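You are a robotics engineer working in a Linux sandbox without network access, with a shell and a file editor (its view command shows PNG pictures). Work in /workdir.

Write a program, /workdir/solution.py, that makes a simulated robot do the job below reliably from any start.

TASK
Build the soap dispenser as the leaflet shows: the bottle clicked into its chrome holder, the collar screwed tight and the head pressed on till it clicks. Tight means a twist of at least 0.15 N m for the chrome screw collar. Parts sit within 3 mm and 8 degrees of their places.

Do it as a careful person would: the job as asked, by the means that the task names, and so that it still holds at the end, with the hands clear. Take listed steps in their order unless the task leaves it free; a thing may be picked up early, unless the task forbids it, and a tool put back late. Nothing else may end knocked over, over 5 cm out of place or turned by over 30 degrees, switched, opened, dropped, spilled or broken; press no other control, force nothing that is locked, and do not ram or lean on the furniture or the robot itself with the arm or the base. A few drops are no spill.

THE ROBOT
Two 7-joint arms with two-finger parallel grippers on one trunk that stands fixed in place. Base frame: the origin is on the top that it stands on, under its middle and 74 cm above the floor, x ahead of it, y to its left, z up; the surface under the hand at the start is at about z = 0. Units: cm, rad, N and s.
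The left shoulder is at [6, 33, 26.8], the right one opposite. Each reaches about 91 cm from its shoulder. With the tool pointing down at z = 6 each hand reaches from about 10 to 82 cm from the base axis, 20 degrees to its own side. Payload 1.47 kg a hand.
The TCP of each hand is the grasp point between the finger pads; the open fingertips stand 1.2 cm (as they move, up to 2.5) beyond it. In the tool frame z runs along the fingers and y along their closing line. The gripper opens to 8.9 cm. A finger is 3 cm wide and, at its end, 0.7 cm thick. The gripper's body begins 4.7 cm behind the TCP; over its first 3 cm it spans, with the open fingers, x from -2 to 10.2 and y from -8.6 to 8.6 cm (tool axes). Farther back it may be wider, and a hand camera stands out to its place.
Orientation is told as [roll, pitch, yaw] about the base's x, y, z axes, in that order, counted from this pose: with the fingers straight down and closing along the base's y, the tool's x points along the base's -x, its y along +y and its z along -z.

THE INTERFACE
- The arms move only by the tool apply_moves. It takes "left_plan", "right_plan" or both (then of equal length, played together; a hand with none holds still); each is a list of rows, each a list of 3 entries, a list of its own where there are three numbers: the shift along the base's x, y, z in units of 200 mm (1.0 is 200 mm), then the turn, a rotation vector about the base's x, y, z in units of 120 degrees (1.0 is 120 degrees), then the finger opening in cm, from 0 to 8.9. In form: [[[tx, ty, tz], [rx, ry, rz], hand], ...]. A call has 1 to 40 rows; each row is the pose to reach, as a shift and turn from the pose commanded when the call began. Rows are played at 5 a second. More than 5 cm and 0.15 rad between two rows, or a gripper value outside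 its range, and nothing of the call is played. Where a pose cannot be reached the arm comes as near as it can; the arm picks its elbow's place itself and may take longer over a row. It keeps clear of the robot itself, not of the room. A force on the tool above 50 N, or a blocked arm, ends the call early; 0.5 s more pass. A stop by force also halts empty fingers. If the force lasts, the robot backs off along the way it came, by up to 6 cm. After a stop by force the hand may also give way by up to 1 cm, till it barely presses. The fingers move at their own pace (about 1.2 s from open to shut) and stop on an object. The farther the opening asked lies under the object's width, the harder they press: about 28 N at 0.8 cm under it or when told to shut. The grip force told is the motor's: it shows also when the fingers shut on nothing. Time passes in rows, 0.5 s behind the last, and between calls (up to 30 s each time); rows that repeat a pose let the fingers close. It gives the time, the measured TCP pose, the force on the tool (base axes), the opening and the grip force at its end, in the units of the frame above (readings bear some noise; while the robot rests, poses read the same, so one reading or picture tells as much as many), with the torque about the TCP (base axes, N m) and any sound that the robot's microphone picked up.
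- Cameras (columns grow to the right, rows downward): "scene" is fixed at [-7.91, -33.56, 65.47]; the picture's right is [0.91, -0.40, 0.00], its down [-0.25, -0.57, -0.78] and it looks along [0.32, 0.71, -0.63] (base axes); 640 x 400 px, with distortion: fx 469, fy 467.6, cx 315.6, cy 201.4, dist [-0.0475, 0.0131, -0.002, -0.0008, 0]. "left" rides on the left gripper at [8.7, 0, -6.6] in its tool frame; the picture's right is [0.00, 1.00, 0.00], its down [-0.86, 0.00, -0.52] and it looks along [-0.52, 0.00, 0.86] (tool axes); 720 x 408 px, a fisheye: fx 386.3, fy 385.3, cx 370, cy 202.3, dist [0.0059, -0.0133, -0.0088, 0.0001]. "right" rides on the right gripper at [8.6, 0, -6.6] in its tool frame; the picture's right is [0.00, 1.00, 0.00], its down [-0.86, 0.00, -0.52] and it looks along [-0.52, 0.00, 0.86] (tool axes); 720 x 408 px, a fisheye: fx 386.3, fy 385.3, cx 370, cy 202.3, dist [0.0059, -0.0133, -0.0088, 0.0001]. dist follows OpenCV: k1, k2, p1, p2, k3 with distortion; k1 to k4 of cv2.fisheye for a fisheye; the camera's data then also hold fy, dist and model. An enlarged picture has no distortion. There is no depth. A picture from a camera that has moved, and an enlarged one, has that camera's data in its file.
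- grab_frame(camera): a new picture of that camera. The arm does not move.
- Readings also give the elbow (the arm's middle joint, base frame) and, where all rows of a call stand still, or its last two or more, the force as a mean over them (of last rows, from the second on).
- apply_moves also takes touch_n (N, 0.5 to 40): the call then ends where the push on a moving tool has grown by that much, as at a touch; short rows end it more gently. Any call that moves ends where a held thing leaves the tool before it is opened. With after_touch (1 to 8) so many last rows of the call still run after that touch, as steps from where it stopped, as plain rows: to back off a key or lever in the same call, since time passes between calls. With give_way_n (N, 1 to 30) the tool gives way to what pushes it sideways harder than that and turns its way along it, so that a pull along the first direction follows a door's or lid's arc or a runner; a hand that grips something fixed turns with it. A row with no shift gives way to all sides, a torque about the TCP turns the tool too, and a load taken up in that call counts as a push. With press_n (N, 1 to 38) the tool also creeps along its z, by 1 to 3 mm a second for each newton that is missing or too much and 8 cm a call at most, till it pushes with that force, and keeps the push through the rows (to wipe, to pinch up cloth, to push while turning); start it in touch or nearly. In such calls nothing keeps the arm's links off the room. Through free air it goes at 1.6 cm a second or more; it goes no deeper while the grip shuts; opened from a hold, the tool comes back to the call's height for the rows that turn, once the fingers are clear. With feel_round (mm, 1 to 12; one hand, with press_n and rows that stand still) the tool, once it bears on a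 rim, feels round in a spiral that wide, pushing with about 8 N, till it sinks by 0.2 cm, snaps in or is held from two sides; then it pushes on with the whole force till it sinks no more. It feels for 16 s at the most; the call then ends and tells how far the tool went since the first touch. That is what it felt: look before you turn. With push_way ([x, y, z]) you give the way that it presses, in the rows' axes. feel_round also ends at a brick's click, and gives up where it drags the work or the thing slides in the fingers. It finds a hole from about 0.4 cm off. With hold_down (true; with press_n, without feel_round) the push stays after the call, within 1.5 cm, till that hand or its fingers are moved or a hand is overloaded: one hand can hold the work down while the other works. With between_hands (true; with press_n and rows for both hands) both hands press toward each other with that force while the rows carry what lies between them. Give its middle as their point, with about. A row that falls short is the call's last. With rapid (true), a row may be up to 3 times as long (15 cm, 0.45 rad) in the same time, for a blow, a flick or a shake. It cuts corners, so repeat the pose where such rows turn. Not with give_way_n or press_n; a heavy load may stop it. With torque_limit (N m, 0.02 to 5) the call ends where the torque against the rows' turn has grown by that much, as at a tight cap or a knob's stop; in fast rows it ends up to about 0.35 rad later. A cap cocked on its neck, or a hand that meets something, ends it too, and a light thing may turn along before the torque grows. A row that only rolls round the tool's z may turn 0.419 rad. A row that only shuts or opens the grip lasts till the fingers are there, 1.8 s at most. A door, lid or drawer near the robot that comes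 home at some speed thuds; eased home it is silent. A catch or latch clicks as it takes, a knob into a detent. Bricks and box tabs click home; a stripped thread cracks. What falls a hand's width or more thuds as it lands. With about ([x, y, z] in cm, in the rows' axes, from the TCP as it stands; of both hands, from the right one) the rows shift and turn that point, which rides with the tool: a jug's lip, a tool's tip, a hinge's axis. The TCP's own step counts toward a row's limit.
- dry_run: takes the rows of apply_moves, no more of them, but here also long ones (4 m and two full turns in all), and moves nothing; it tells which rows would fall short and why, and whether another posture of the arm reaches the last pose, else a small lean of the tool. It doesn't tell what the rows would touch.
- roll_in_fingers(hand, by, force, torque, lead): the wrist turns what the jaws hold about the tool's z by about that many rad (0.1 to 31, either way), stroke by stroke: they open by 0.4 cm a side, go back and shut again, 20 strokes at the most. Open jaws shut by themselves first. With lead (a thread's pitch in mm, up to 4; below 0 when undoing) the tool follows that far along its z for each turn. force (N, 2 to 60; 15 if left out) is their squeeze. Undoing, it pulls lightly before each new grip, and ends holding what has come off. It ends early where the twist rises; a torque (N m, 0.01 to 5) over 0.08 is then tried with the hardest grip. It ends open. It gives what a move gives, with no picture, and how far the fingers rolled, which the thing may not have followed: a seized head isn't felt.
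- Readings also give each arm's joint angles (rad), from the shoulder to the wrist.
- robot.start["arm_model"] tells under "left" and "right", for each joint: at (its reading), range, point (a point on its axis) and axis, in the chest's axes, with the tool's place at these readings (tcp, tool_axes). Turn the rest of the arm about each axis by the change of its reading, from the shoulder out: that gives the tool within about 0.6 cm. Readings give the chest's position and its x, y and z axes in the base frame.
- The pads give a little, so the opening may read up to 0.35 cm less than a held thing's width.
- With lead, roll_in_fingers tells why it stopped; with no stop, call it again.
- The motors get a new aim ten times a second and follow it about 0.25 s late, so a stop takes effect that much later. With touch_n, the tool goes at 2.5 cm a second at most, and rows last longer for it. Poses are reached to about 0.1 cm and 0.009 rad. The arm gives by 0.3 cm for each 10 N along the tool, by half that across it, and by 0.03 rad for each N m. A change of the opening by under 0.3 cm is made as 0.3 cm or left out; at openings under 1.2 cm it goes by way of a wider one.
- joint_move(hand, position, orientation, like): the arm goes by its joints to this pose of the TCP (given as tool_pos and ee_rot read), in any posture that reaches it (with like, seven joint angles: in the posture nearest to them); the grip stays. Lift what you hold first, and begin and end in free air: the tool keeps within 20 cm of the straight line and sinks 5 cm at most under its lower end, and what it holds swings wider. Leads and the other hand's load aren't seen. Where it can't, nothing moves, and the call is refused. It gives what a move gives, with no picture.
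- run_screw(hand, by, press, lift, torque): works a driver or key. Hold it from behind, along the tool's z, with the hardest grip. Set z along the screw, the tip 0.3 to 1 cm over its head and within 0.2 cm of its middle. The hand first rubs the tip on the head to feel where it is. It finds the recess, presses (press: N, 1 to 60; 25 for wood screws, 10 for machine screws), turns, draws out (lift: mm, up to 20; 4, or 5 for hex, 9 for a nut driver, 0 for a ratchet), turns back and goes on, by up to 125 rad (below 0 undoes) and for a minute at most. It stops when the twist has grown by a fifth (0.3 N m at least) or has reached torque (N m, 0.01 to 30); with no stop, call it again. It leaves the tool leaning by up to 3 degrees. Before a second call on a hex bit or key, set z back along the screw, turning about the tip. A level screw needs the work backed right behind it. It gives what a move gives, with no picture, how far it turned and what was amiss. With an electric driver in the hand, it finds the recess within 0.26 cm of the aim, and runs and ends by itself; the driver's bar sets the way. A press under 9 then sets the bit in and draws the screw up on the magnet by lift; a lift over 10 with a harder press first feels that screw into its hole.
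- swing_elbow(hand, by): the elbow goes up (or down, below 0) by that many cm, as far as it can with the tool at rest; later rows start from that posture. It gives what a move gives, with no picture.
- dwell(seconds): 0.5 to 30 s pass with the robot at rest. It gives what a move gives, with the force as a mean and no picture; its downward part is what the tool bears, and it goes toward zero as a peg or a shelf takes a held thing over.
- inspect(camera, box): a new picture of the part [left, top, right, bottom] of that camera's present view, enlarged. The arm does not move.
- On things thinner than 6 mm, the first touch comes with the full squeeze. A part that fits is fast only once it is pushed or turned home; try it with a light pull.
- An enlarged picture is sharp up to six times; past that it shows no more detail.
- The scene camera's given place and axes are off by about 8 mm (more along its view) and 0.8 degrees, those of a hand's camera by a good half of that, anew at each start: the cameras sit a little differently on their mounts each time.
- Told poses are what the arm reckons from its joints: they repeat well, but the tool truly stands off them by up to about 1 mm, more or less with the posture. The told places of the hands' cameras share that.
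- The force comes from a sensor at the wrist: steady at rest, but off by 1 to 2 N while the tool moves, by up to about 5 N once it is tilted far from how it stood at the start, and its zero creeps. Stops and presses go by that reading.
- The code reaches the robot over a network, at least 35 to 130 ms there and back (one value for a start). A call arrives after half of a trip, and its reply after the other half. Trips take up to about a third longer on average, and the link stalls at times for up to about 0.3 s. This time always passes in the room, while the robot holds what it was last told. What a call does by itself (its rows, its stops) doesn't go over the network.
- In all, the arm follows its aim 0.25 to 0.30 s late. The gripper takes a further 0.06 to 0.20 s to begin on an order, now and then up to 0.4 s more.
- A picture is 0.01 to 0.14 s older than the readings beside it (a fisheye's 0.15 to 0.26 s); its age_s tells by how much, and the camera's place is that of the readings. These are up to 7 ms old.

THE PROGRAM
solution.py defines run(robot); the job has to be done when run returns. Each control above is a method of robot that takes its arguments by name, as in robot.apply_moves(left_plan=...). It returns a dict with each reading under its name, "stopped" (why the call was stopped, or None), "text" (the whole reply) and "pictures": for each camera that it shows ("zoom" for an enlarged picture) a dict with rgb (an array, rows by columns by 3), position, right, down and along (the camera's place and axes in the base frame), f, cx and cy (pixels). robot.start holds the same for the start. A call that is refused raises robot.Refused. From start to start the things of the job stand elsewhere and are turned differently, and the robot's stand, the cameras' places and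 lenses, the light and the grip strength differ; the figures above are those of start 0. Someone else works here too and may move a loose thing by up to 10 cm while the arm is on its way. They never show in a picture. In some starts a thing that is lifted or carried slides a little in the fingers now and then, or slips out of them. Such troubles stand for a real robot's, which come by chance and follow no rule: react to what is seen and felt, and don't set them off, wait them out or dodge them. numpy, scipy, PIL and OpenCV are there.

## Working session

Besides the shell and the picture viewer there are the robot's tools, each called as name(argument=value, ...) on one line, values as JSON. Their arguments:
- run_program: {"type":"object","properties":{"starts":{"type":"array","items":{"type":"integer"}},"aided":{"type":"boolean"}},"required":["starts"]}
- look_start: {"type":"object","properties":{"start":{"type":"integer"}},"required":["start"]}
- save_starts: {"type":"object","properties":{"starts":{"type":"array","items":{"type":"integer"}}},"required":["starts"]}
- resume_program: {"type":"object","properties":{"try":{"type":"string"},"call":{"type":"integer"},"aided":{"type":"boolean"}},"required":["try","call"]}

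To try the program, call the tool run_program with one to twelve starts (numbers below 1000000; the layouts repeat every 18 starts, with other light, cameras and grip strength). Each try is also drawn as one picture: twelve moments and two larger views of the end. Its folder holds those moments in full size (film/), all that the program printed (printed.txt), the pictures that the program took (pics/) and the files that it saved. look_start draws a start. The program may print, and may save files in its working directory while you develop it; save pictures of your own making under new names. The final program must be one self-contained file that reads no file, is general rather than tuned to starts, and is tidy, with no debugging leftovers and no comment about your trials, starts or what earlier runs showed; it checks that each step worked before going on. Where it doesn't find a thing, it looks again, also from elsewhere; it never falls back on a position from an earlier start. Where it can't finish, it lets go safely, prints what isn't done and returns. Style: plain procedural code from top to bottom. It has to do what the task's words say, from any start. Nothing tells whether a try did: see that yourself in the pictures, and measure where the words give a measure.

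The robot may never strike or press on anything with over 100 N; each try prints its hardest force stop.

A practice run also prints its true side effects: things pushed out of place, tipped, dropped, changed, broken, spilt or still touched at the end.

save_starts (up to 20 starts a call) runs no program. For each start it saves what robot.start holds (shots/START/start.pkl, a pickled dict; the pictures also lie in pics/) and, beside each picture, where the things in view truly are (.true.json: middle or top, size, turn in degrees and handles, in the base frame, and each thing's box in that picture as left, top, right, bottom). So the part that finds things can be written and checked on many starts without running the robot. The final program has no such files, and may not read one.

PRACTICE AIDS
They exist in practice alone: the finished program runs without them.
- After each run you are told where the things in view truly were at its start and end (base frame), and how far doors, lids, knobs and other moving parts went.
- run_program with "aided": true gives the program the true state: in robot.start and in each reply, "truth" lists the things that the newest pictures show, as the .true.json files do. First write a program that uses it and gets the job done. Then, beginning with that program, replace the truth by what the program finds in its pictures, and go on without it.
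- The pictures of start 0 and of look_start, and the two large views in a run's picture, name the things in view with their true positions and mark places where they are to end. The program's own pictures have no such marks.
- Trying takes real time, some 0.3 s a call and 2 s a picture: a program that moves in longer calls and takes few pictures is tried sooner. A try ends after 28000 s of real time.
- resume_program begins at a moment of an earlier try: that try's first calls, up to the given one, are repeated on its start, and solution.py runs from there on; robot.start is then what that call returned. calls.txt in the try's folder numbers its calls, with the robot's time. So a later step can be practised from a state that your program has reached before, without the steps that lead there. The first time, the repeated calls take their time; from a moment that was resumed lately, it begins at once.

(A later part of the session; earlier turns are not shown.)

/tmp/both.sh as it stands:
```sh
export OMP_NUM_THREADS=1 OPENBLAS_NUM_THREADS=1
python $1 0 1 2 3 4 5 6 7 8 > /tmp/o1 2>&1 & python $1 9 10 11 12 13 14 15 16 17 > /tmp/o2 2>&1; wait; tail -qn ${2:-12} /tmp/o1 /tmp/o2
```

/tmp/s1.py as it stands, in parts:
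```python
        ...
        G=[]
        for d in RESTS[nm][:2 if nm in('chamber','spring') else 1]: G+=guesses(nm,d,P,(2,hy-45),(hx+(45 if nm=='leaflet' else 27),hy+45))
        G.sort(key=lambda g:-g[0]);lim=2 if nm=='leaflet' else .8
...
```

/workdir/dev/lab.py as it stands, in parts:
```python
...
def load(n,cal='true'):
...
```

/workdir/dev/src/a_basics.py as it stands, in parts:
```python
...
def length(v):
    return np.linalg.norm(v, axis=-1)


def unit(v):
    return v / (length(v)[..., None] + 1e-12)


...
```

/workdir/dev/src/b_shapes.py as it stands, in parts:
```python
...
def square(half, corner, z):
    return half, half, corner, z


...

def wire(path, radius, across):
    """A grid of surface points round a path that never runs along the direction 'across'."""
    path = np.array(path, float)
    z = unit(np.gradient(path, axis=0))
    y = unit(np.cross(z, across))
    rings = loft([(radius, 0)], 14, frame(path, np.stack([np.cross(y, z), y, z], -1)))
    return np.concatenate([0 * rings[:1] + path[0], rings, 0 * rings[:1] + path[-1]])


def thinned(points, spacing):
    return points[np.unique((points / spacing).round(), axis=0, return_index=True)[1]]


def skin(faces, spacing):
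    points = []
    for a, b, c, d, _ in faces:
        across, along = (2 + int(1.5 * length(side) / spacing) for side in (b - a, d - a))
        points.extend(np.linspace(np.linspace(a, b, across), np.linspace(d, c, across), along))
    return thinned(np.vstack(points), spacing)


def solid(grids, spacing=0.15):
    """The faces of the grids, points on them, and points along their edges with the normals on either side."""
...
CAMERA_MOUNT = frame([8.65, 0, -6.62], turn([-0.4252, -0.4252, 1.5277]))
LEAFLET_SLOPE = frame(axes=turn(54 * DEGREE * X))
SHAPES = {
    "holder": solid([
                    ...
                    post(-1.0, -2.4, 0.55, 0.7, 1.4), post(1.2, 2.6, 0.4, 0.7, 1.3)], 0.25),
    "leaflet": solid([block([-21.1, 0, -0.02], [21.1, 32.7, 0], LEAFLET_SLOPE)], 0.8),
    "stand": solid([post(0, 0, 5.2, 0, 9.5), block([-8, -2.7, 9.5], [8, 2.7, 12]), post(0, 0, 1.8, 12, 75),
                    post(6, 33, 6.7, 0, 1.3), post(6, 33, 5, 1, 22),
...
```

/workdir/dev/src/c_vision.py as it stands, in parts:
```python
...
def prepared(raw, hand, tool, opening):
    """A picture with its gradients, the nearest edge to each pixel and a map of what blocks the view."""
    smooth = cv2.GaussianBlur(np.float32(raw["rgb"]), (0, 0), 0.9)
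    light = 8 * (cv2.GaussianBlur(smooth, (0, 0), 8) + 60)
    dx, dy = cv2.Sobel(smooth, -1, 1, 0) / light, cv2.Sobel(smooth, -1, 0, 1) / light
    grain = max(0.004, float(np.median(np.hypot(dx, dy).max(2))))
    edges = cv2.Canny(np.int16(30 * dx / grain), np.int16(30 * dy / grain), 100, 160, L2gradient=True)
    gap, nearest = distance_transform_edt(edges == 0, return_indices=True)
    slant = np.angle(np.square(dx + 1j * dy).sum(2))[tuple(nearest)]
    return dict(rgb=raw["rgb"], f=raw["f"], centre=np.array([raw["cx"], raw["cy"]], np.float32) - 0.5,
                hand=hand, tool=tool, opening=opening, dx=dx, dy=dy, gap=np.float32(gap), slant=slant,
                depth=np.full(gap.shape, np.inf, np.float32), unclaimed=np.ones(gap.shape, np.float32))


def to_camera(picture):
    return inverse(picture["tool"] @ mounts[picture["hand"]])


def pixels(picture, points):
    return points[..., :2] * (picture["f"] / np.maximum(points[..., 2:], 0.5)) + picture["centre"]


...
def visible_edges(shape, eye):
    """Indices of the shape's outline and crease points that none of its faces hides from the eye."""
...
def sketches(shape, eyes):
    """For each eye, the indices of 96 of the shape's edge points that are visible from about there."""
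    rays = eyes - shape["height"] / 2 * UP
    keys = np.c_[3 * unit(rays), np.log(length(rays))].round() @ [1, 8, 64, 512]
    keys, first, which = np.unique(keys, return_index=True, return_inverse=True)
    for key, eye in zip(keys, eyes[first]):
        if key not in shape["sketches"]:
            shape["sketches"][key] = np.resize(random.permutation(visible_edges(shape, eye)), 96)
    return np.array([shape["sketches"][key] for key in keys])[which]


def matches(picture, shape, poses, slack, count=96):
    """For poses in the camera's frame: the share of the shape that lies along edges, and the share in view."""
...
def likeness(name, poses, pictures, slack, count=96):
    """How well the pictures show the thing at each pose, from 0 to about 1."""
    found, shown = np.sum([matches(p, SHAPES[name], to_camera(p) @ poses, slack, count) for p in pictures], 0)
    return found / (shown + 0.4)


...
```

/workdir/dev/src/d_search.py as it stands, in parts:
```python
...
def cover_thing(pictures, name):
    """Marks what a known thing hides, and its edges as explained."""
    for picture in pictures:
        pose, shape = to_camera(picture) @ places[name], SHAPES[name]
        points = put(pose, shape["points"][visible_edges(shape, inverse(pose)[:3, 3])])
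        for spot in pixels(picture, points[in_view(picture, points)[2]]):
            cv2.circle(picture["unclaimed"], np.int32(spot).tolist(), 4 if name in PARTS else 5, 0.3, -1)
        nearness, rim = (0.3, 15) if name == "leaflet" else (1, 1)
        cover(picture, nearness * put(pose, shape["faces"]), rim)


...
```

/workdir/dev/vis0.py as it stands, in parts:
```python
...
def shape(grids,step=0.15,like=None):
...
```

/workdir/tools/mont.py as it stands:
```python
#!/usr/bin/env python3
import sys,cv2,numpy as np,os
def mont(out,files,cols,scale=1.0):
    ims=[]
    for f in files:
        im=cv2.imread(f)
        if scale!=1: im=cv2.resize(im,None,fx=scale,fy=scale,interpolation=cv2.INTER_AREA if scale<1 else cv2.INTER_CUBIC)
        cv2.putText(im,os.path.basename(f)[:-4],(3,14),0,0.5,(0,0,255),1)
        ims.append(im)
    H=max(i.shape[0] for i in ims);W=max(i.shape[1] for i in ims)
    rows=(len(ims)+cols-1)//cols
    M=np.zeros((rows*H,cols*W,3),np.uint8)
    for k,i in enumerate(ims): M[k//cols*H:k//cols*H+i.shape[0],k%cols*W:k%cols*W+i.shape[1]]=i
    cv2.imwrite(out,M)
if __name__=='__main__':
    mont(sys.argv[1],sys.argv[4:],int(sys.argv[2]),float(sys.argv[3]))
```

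View /workdir/pics/m.png

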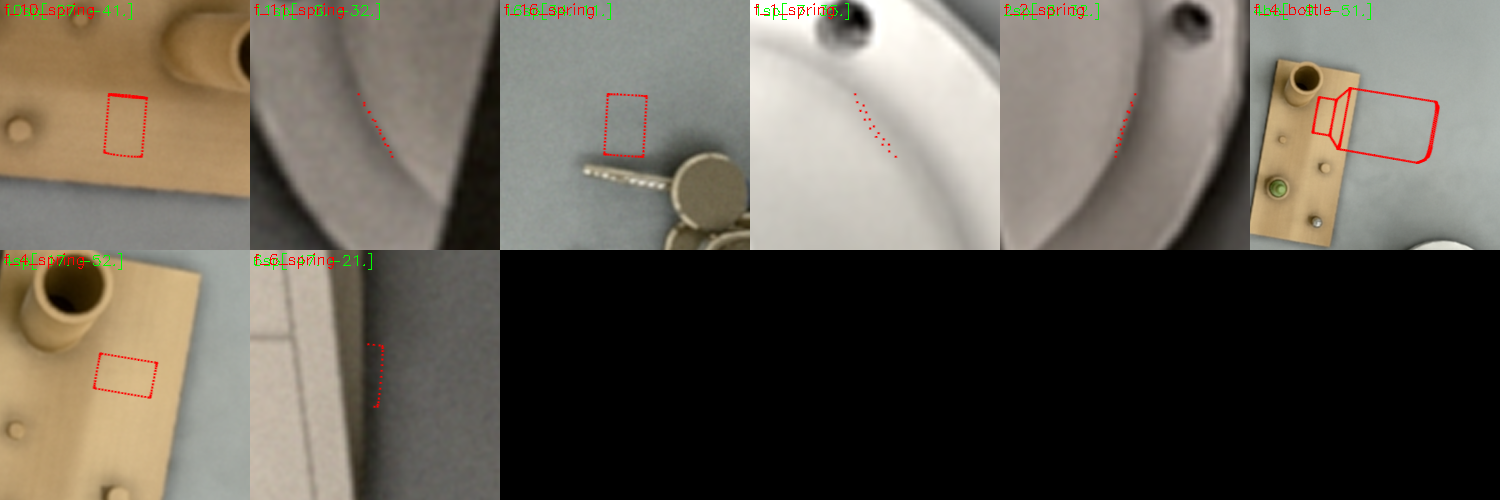

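```bash
cd /workdir; python - <<'E'
s=open('dev/src/c_vision.py').read()
s=s.replace('''    slant = np.angle(np.square(dx + 1j * dy).sum(2))[tuple(nearest)]
''','''    edge = np.square(dx + 1j * dy).mean(2)[tuple(nearest)]
''').replace("slant=slant,","slant=np.angle(edge),").replace("unclaimed=np.ones(gap.shape, np.float32))","weight=abs(edge) / (abs(edge) + 0.02 ** 2))").replace('picture["unclaimed"]','picture["weight"]')
s=s.replace('''    found, shown = np.sum([matches(p, SHAPES[name], to_camera(p) @ poses, slack, count) for p in pictures], 0)
    return found / (shown + 0.4)
''','''    found, shown = np.stack([matches(p, SHAPES[name], to_camera(p) @ poses, slack, count) for p in pictures], 1)
    return found.sum(0) / (shown.sum(0) + 0.4) * np.minimum(1, 1.5 * shown.max(0))
''')
open('dev/src/c_vision.py','w').write(s)
s=open('dev/src/d_search.py').read()
s=s.replace('picture["unclaimed"]','picture["weight"]').replace("else 5, 0.3, -1)","else 5, 0.25, -1)")
open('dev/src/d_search.py','w').write(s)
E
rm -f /tmp/f_*; bash /tmp/both.sh /tmp/s1.py | sed -E 's/le.*se [^ ]* //'
```

```text
0 co 51(0.1)/14(41) ch 44(0.1)/24(2) he 37(0.1)/37(3)!! bo 20(0.6)/20(2) sp 40(0.1)/31(18) 20
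1 co 46(0.0)/13(10) ch 32(0.1)/22(4) he 48(0.1)/42(3) bo 24(0.1)/21(18) sp 23(0.1)/25(35)!! 21
2 co 43(0.0)/13(12) ch 48(0.1)/20(39) he 46(0.1)/40(2) bo 35(0.2)/21(3) sp 25(0.6)/19(32) 19
3 co 51(0.1)/17(24) ch 40(0.4)/24(5) he 34(0.2)/29(2) bo 23(0.6)/17(2) sp 37(0.1)/26(21) 20
4 co 44(0.0)/14(7) ch 52(0.1)/29(2) he 48(0.0)/38(3) bo 23(0.1)/16(2) sp 39(0.1)/19(38) 20
5 co 52(0.1)/16(22) ch 45(0.4)/21(5) he 37(0.1)/31(3) bo 27(0.1)/24(3) sp 43(0.2)/27(5) 21
6 co 44(0.0)/20(16) ch 45(0.2)/23(60) he 53(0.1)/46(3) bo 21(0.1)/16(11) sp 29(0.1)/36(31)!! 22
7 co 45(0.1)/19(19) ch 57(0.1)/24(1) he 44(0.1)/40(3) bo 23(0.2)/19(3) sp 48(0.1)/38(16) 22
8 co 44(0.1)/14(41) ch 44(0.1)/28(2) he 50(0.1)/38(2) bo 28(0.3)/21(2) sp 39(0.1)/39(48)!! 22
9 co 38(0.1)/21(54) ch 41(0.1)/36(7) he 42(0.0)/35(3) bo 19(0.4)/19(2)!! sp 39(0.2)/20(53) 21
10 co 42(0.0)/13(47) ch 51(0.1)/31(51) he 43(0.1)/33(2) bo 29(0.1)/19(3) sp 39(0.1)/23(17) 22
11 co 48(0.0)/14(36) ch 36(0.2)/28(22) he 37(0.2)/34(3) bo 22(0.1)/16(8) sp 38(0.1)/22(39) 22
12 co 37(0.1)/23(23) ch 47(0.1)/23(24) he 47(0.1)/38(3) bo 24(0.1)/21(2) sp 43(0.2)/27(19) 21
13 co 42(0.0)/13(49) ch 49(0.1)/22(7) he 53(0.1)/46(2) bo 31(0.1)/26(3) sp 39(0.1)/25(22) 19
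14 co 51(0.1)/13(17) ch 41(0.1)/25(6) he 45(0.0)/40(3) bo 25(0.1)/20(2) sp 42(0.1)/23(29) 21
15 co 44(0.0)/16(38) ch 56(0.1)/31(14) he 47(0.1)/35(3) bo 24(0.2)/24(3) sp 48(0.1)/24(56) 23
16 co 42(0.1)/30(49) ch 49(0.1)/26(6) he 38(0.0)/35(3) bo 18(0.1)/22(35)!! sp 31(0.1)/35(41)!! 26
17 co 39(0.1)/15(25) ch 43(0.1)/29(2) he 46(0.0)/40(2) bo 26(0.1)/28(43)!! sp 36(0.1)/26(16) 23
```

```bash
cd /workdir; python tools/mont.py pics/m.png 6 1 /tmp/f_*; ls /tmp/f_*
```

```text
/tmp/f_16_bottle.png
/tmp/f_16_spring.png
/tmp/f_17_bottle.png
/tmp/f_1_bottle.png
/tmp/f_1_spring.png
/tmp/f_6_spring.png
/tmp/f_8_spring.png
/tmp/f_9_chamber.png
```

View /workdir/pics/m.png

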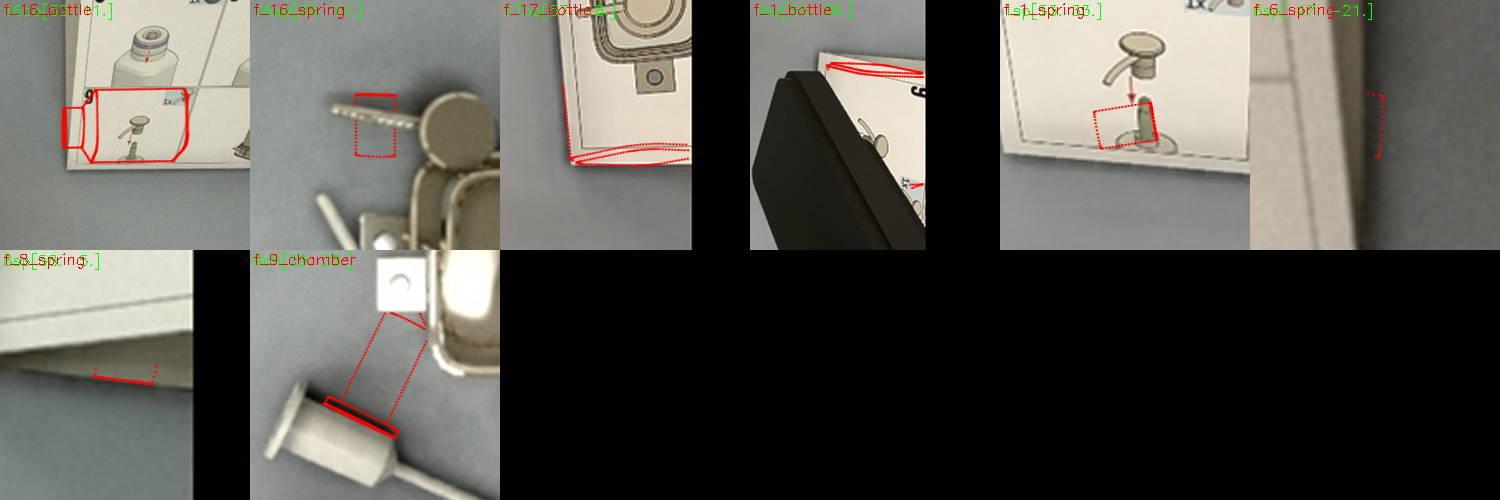

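```bash
cd /workdir; grep -n "nearness\|floor_under" dev/src/*.py; sed -n '/^def cover_thing/,/^def find_bags/p' dev/src/d_search.py; sed -n '/^def cover(/,/^def cover_balls/p' dev/src/c_vision.py
```

```text
dev/src/d_search.py:24:def floor_under(spots):
dev/src/d_search.py:60:    spots[:, 2] = floor_under(spots)
dev/src/d_search.py:93:        nearness, rim = (0.3, 15) if name == "leaflet" else (1, 1)
dev/src/d_search.py:94:        cover(picture, nearness * put(pose, shape["faces"]), rim)
def cover_thing(pictures, name):
    """Marks what a known thing hides, and its edges as explained."""
    for picture in pictures:
        pose, shape = to_camera(picture) @ places[name], SHAPES[name]
        points = put(pose, shape["points"][visible_edges(shape, inverse(pose)[:3, 3])])
        for spot in pixels(picture, points[in_view(picture, points)[2]]):
            cv2.circle(picture["weight"], np.int32(spot).tolist(), 4 if name in PARTS else 5, 0.25, -1)
        nearness, rim = (0.3, 15) if name == "leaflet" else (1, 1)
        cover(picture, nearness * put(pose, shape["faces"]), rim)


def find_bags(pictures):
def cover(picture, faces, rim=1):
    """Enters faces, given in the camera's frame, into the picture's depth map."""
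    faces, layer = faces[faces[..., 2].min(1) > 0.5], picture["depth"].copy()
    for face in faces[np.argsort(-faces[..., 2].max(1))]:
        corners = np.int32(pixels(picture, face).round())
        cv2.fillConvexPoly(layer, corners, face[:, 2].max())
        cv2.polylines(layer, [corners], True, face[:, 2].max(), rim)
    picture["depth"] = np.minimum(layer, picture["depth"])


def cover_balls(picture, balls):
```

```bash
cd /workdir; cat > /tmp/v.py <<'E'
exec(open('/workdir/dev/lab.py').read())
P,T,st=load(16);pl,bags=pickle.load(open('dev/pl/16.pkl','rb'));places.update(pl)
cover_thing(P,'leaflet')
p=P[1];print(p['depth'][::40,380::40].round(0)[:7])
print(SHAPES['leaflet']['faces'][0],SHAPES['leaflet']['faces'][8])
E
python /tmp/v.py; grep -n "cover" /tmp/s1.py | cut -c1-200
```

```text
[[inf inf inf inf inf inf inf inf inf]
 [inf inf inf inf inf inf inf inf inf]
 [inf inf inf inf inf inf inf inf inf]
 [inf inf inf inf inf inf inf inf inf]
 [inf inf inf inf inf inf inf inf inf]
 [inf inf inf inf inf inf inf inf inf]
 [inf inf inf inf inf inf inf inf inf]]
[[  0.      9.626  13.216]
 [  0.      9.626  13.216]
 [-21.1    19.237  26.443]
 [ 21.1    19.237  26.443]] [[ 21.1    19.221  26.455]
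 [-21.1    19.221  26.455]
 [  0.      9.61   13.227]
 [  0.      9.61   13.227]]
5:    places.clear();places['stand']=EYE;cover_thing(P,'stand')
6:    places['holder']=H[n];cover_thing(P,'holder');hx,hy=H[n][:2,3]
20:        places[nm]=G[0][1];cover_thing(P,nm)
22:            for k in ON_BOARD: places[k]=places[nm]@ON_BOARD[k];cover_thing(P,k)
24:            for p in P: cover_balls(p,bags)
```

```bash
cd /workdir; grep -n "^def " dev/src/*.py | awk -F'def ' '{print $2}' | cut -d'(' -f1 | sort | uniq -d; wc -l dev/src/*; cat >> /tmp/v.py <<'E'
print(places['leaflet']);f=put(to_camera(p)@places['leaflet'],SHAPES['leaflet']['faces']);print(pixels(p,f)[8:].round(),f[8:,:,2])
print(np.isfinite(p['depth']).mean())
E
python /tmp/v.py | tail -32
```

```text
   81 dev/src/a_basics.py
  134 dev/src/b_shapes.py
  204 dev/src/c_vision.py
  111 dev/src/d_search.py
  530 total
 [-21.1    19.237  26.443]
 [ 21.1    19.237  26.443]] [[ 21.1    19.221  26.455]
 [-21.1    19.221  26.455]
 [  0.      9.61   13.227]
 [  0.      9.61   13.227]]
[[-0.646  0.763  0.     0.293]
 [-0.763 -0.646 -0.    54.754]
 [-0.    -0.     1.     0.012]
 [ 0.     0.     0.     1.   ]]
[[[ 347. 1030.]
  [-325.  451.]
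  [  41.  713.]
  [  41.  713.]]

 [[-325.  451.]
  [-110.  556.]
  [  41.  713.]
  [  41.  713.]]

 [[-110.  556.]
  [ 223.  843.]
  [  41.  713.]
  [  41.  713.]]

 [[ 223.  843.]
  [ 347. 1030.]
  [  41.  713.]
  [  41.  713.]]] [[25.899 26.083 39.202 39.202]
 [26.083 52.504 39.202 39.202]
 [52.504 52.321 39.202 39.202]
 [52.321 25.899 39.202 39.202]]
0.11903163580246913
```

```bash
cd /workdir; python - <<'E'
s=open('dev/src/c_vision.py').read()
s=s.replace('''    return found.sum(0) / (shown.sum(0) + 0.4) * np.minimum(1, 1.5 * shown.max(0))
''','''    whole = np.minimum(1, 1.5 * shown.max(0)) if name != "leaflet" else 1
    return whole * found.sum(0) / (shown.sum(0) + 0.4)
''')
s=s.replace('''            shape["sketches"][key] = np.resize(random.permutation(visible_edges(shape, eye)), 96)
''','''            index = visible_edges(shape, eye)
            index = index[spaced(unit(shape["points"][index] - eye) * length(eye), 0.2)]
            shape["sketches"][key] = np.resize(random.permutation(index), 96)
''')
open('dev/src/c_vision.py','w').write(s)
s=open('dev/src/b_shapes.py').read()
s=s.replace('''def thinned(points, spacing):
    return points[np.unique((points / spacing).round(), axis=0, return_index=True)[1]]
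''','''def spaced(points, spacing):
    """The indices of one point to each cube of that width."""
    return np.unique((points / spacing).round(), axis=0, return_index=True)[1]
''').replace('''    return thinned(np.vstack(points), spacing)
''','''    points = np.vstack(points)
    return points[spaced(points, spacing)]
''')
a=s.index('    "leaflet": solid');b=s.index('    "stand": solid')
s=s[:a]+'''    "leaflet": solid([wedge(21.1, 19.3, 26.5)], 0.8),\n'''+s[b:]
s=s.replace(s[s.index('LEAFLET_SLOPE = '):s.index('SHAPES = {')],'')
s=s.replace('''def wire(''','''def wedge(half, depth, height):
    """A wedge that rises along y from its edge on the x axis."""
    side = np.array([[0, 0, 0], [0, depth, 0], [0, depth, height]])
    middle = 0 * side + side.mean(0)
    return np.array([middle - half * X, side - half * X, side + half * X, middle + half * X])


def wire(''')
open('dev/src/b_shapes.py','w').write(s)
s=open('/tmp/s1.py').read()
s=s.replace("(2,hy-45)","(hx if nm=='leaflet' else 2,hy-45)")
open('/tmp/s1.py','w').write(s)
E
rm -f /tmp/f_*; bash /tmp/both.sh /tmp/s1.py | sed -E 's/\([0-9.]*\)\//\//g'
```

```text
0 le 51/39(11) bo 46/21(5) se 66/29(17) co 46/13(31) ch 50/27(2) he 40/34(3) bo 25/21(2) sp 40/19(16) 20
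1 le 52/32(11) bo 47/22(4) se 66/24(19) co 47/14(11) ch 38/16(1) he 49/39(3) bo 28/19(3) sp 27/27(12) 21
2 le 50/39(10) bo 48/21(4) se 65/18(34) co 44/13(12) ch 53/25(5) he 47/36(3) bo 32/26(3) sp 26/18(13) 21
3 le 45/31(11) bo 46/23(3) se 48/25(23) co 50/13(35) ch 44/30(2) he 35/24(2) bo 28/22(2) sp 40/17(24) 21
4 le 55/38(7) bo 48/25(3) se 66/20(7) co 45/15(13) ch 58/31(2) he 48/34(2) bo 24/19(2) sp 41/16(15) 21
5 le 43/30(11) bo 46/20(3) se 65/20(25) co 48/13(22) ch 49/21(6) he 35/31(2) bo 34/27(3) sp 45/23(9) 23
6 le 49/36(11) bo 44/17(7) se 65/28(15) co 46/15(16) ch 47/23(1) he 51/43(2) bo 21/18(2) sp 38/21(46) 23
7 le 52/35(7) bo 44/22(3) se 59/18(24) co 45/13(19) ch 67/28(1) he 48/36(3) bo 28/22(2) sp 49/19(25) 24
8 le 49/31(11) bo 45/21(5) se 58/21(19) co 42/14(41) ch 53/33(2) he 48/34(2) bo 27/23(2) sp 38/16(27) 23
9 le 45/34(12) bo 45/24(2) se 54/24(30) co 40/15(54) ch 45/26(2) he 42/31(3) bo 22/18(2) sp 40/15(53) 20
10 le 47/36(11) bo 46/17(5) se 67/23(44) co 46/17(63) ch 55/28(5) he 40/33(3) bo 30/23(3) sp 38/24(18) 21
11 le 44/32(11) bo 44/16(7) se 62/23(11) co 48/13(36) ch 45/28(2) he 38/35(3) bo 26/26(3) sp 37/18(22) 23
12 le 46/32(11) bo 48/21(10) se 59/20(19) co 40/16(23) ch 53/26(1) he 45/37(2) bo 29/23(3) sp 44/21(1) 23
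13 le 54/38(16) bo 52/26(2) se 59/27(33) co 44/14(66) ch 49/25(2) he 52/42(2) bo 31/25(3) sp 39/16(22) 21
14 le 59/40(11) bo 46/20(6) se 70/26(22) co 54/13(17) ch 51/38(1) he 50/37(3) bo 28/20(2) sp 42/23(29) 24
15 le 47/44(16) bo 48/22(4) se 60/23(20) co 43/13(38) ch 65/30(2) he 54/35(3) bo 28/25(3) sp 45/17(19) 21
16 le 52/33(10) bo 50/22(4) se 61/22(30) co 44/12(23) ch 55/18(5) he 39/32(3) bo 21/17(2) sp 30/23(41) 26
17 le 53/35(11) bo 43/21(5) se 56/19(7) co 39/13(14) ch 49/30(1) he 45/38(3) bo 31/25(2) sp 38/26(19) 24
```

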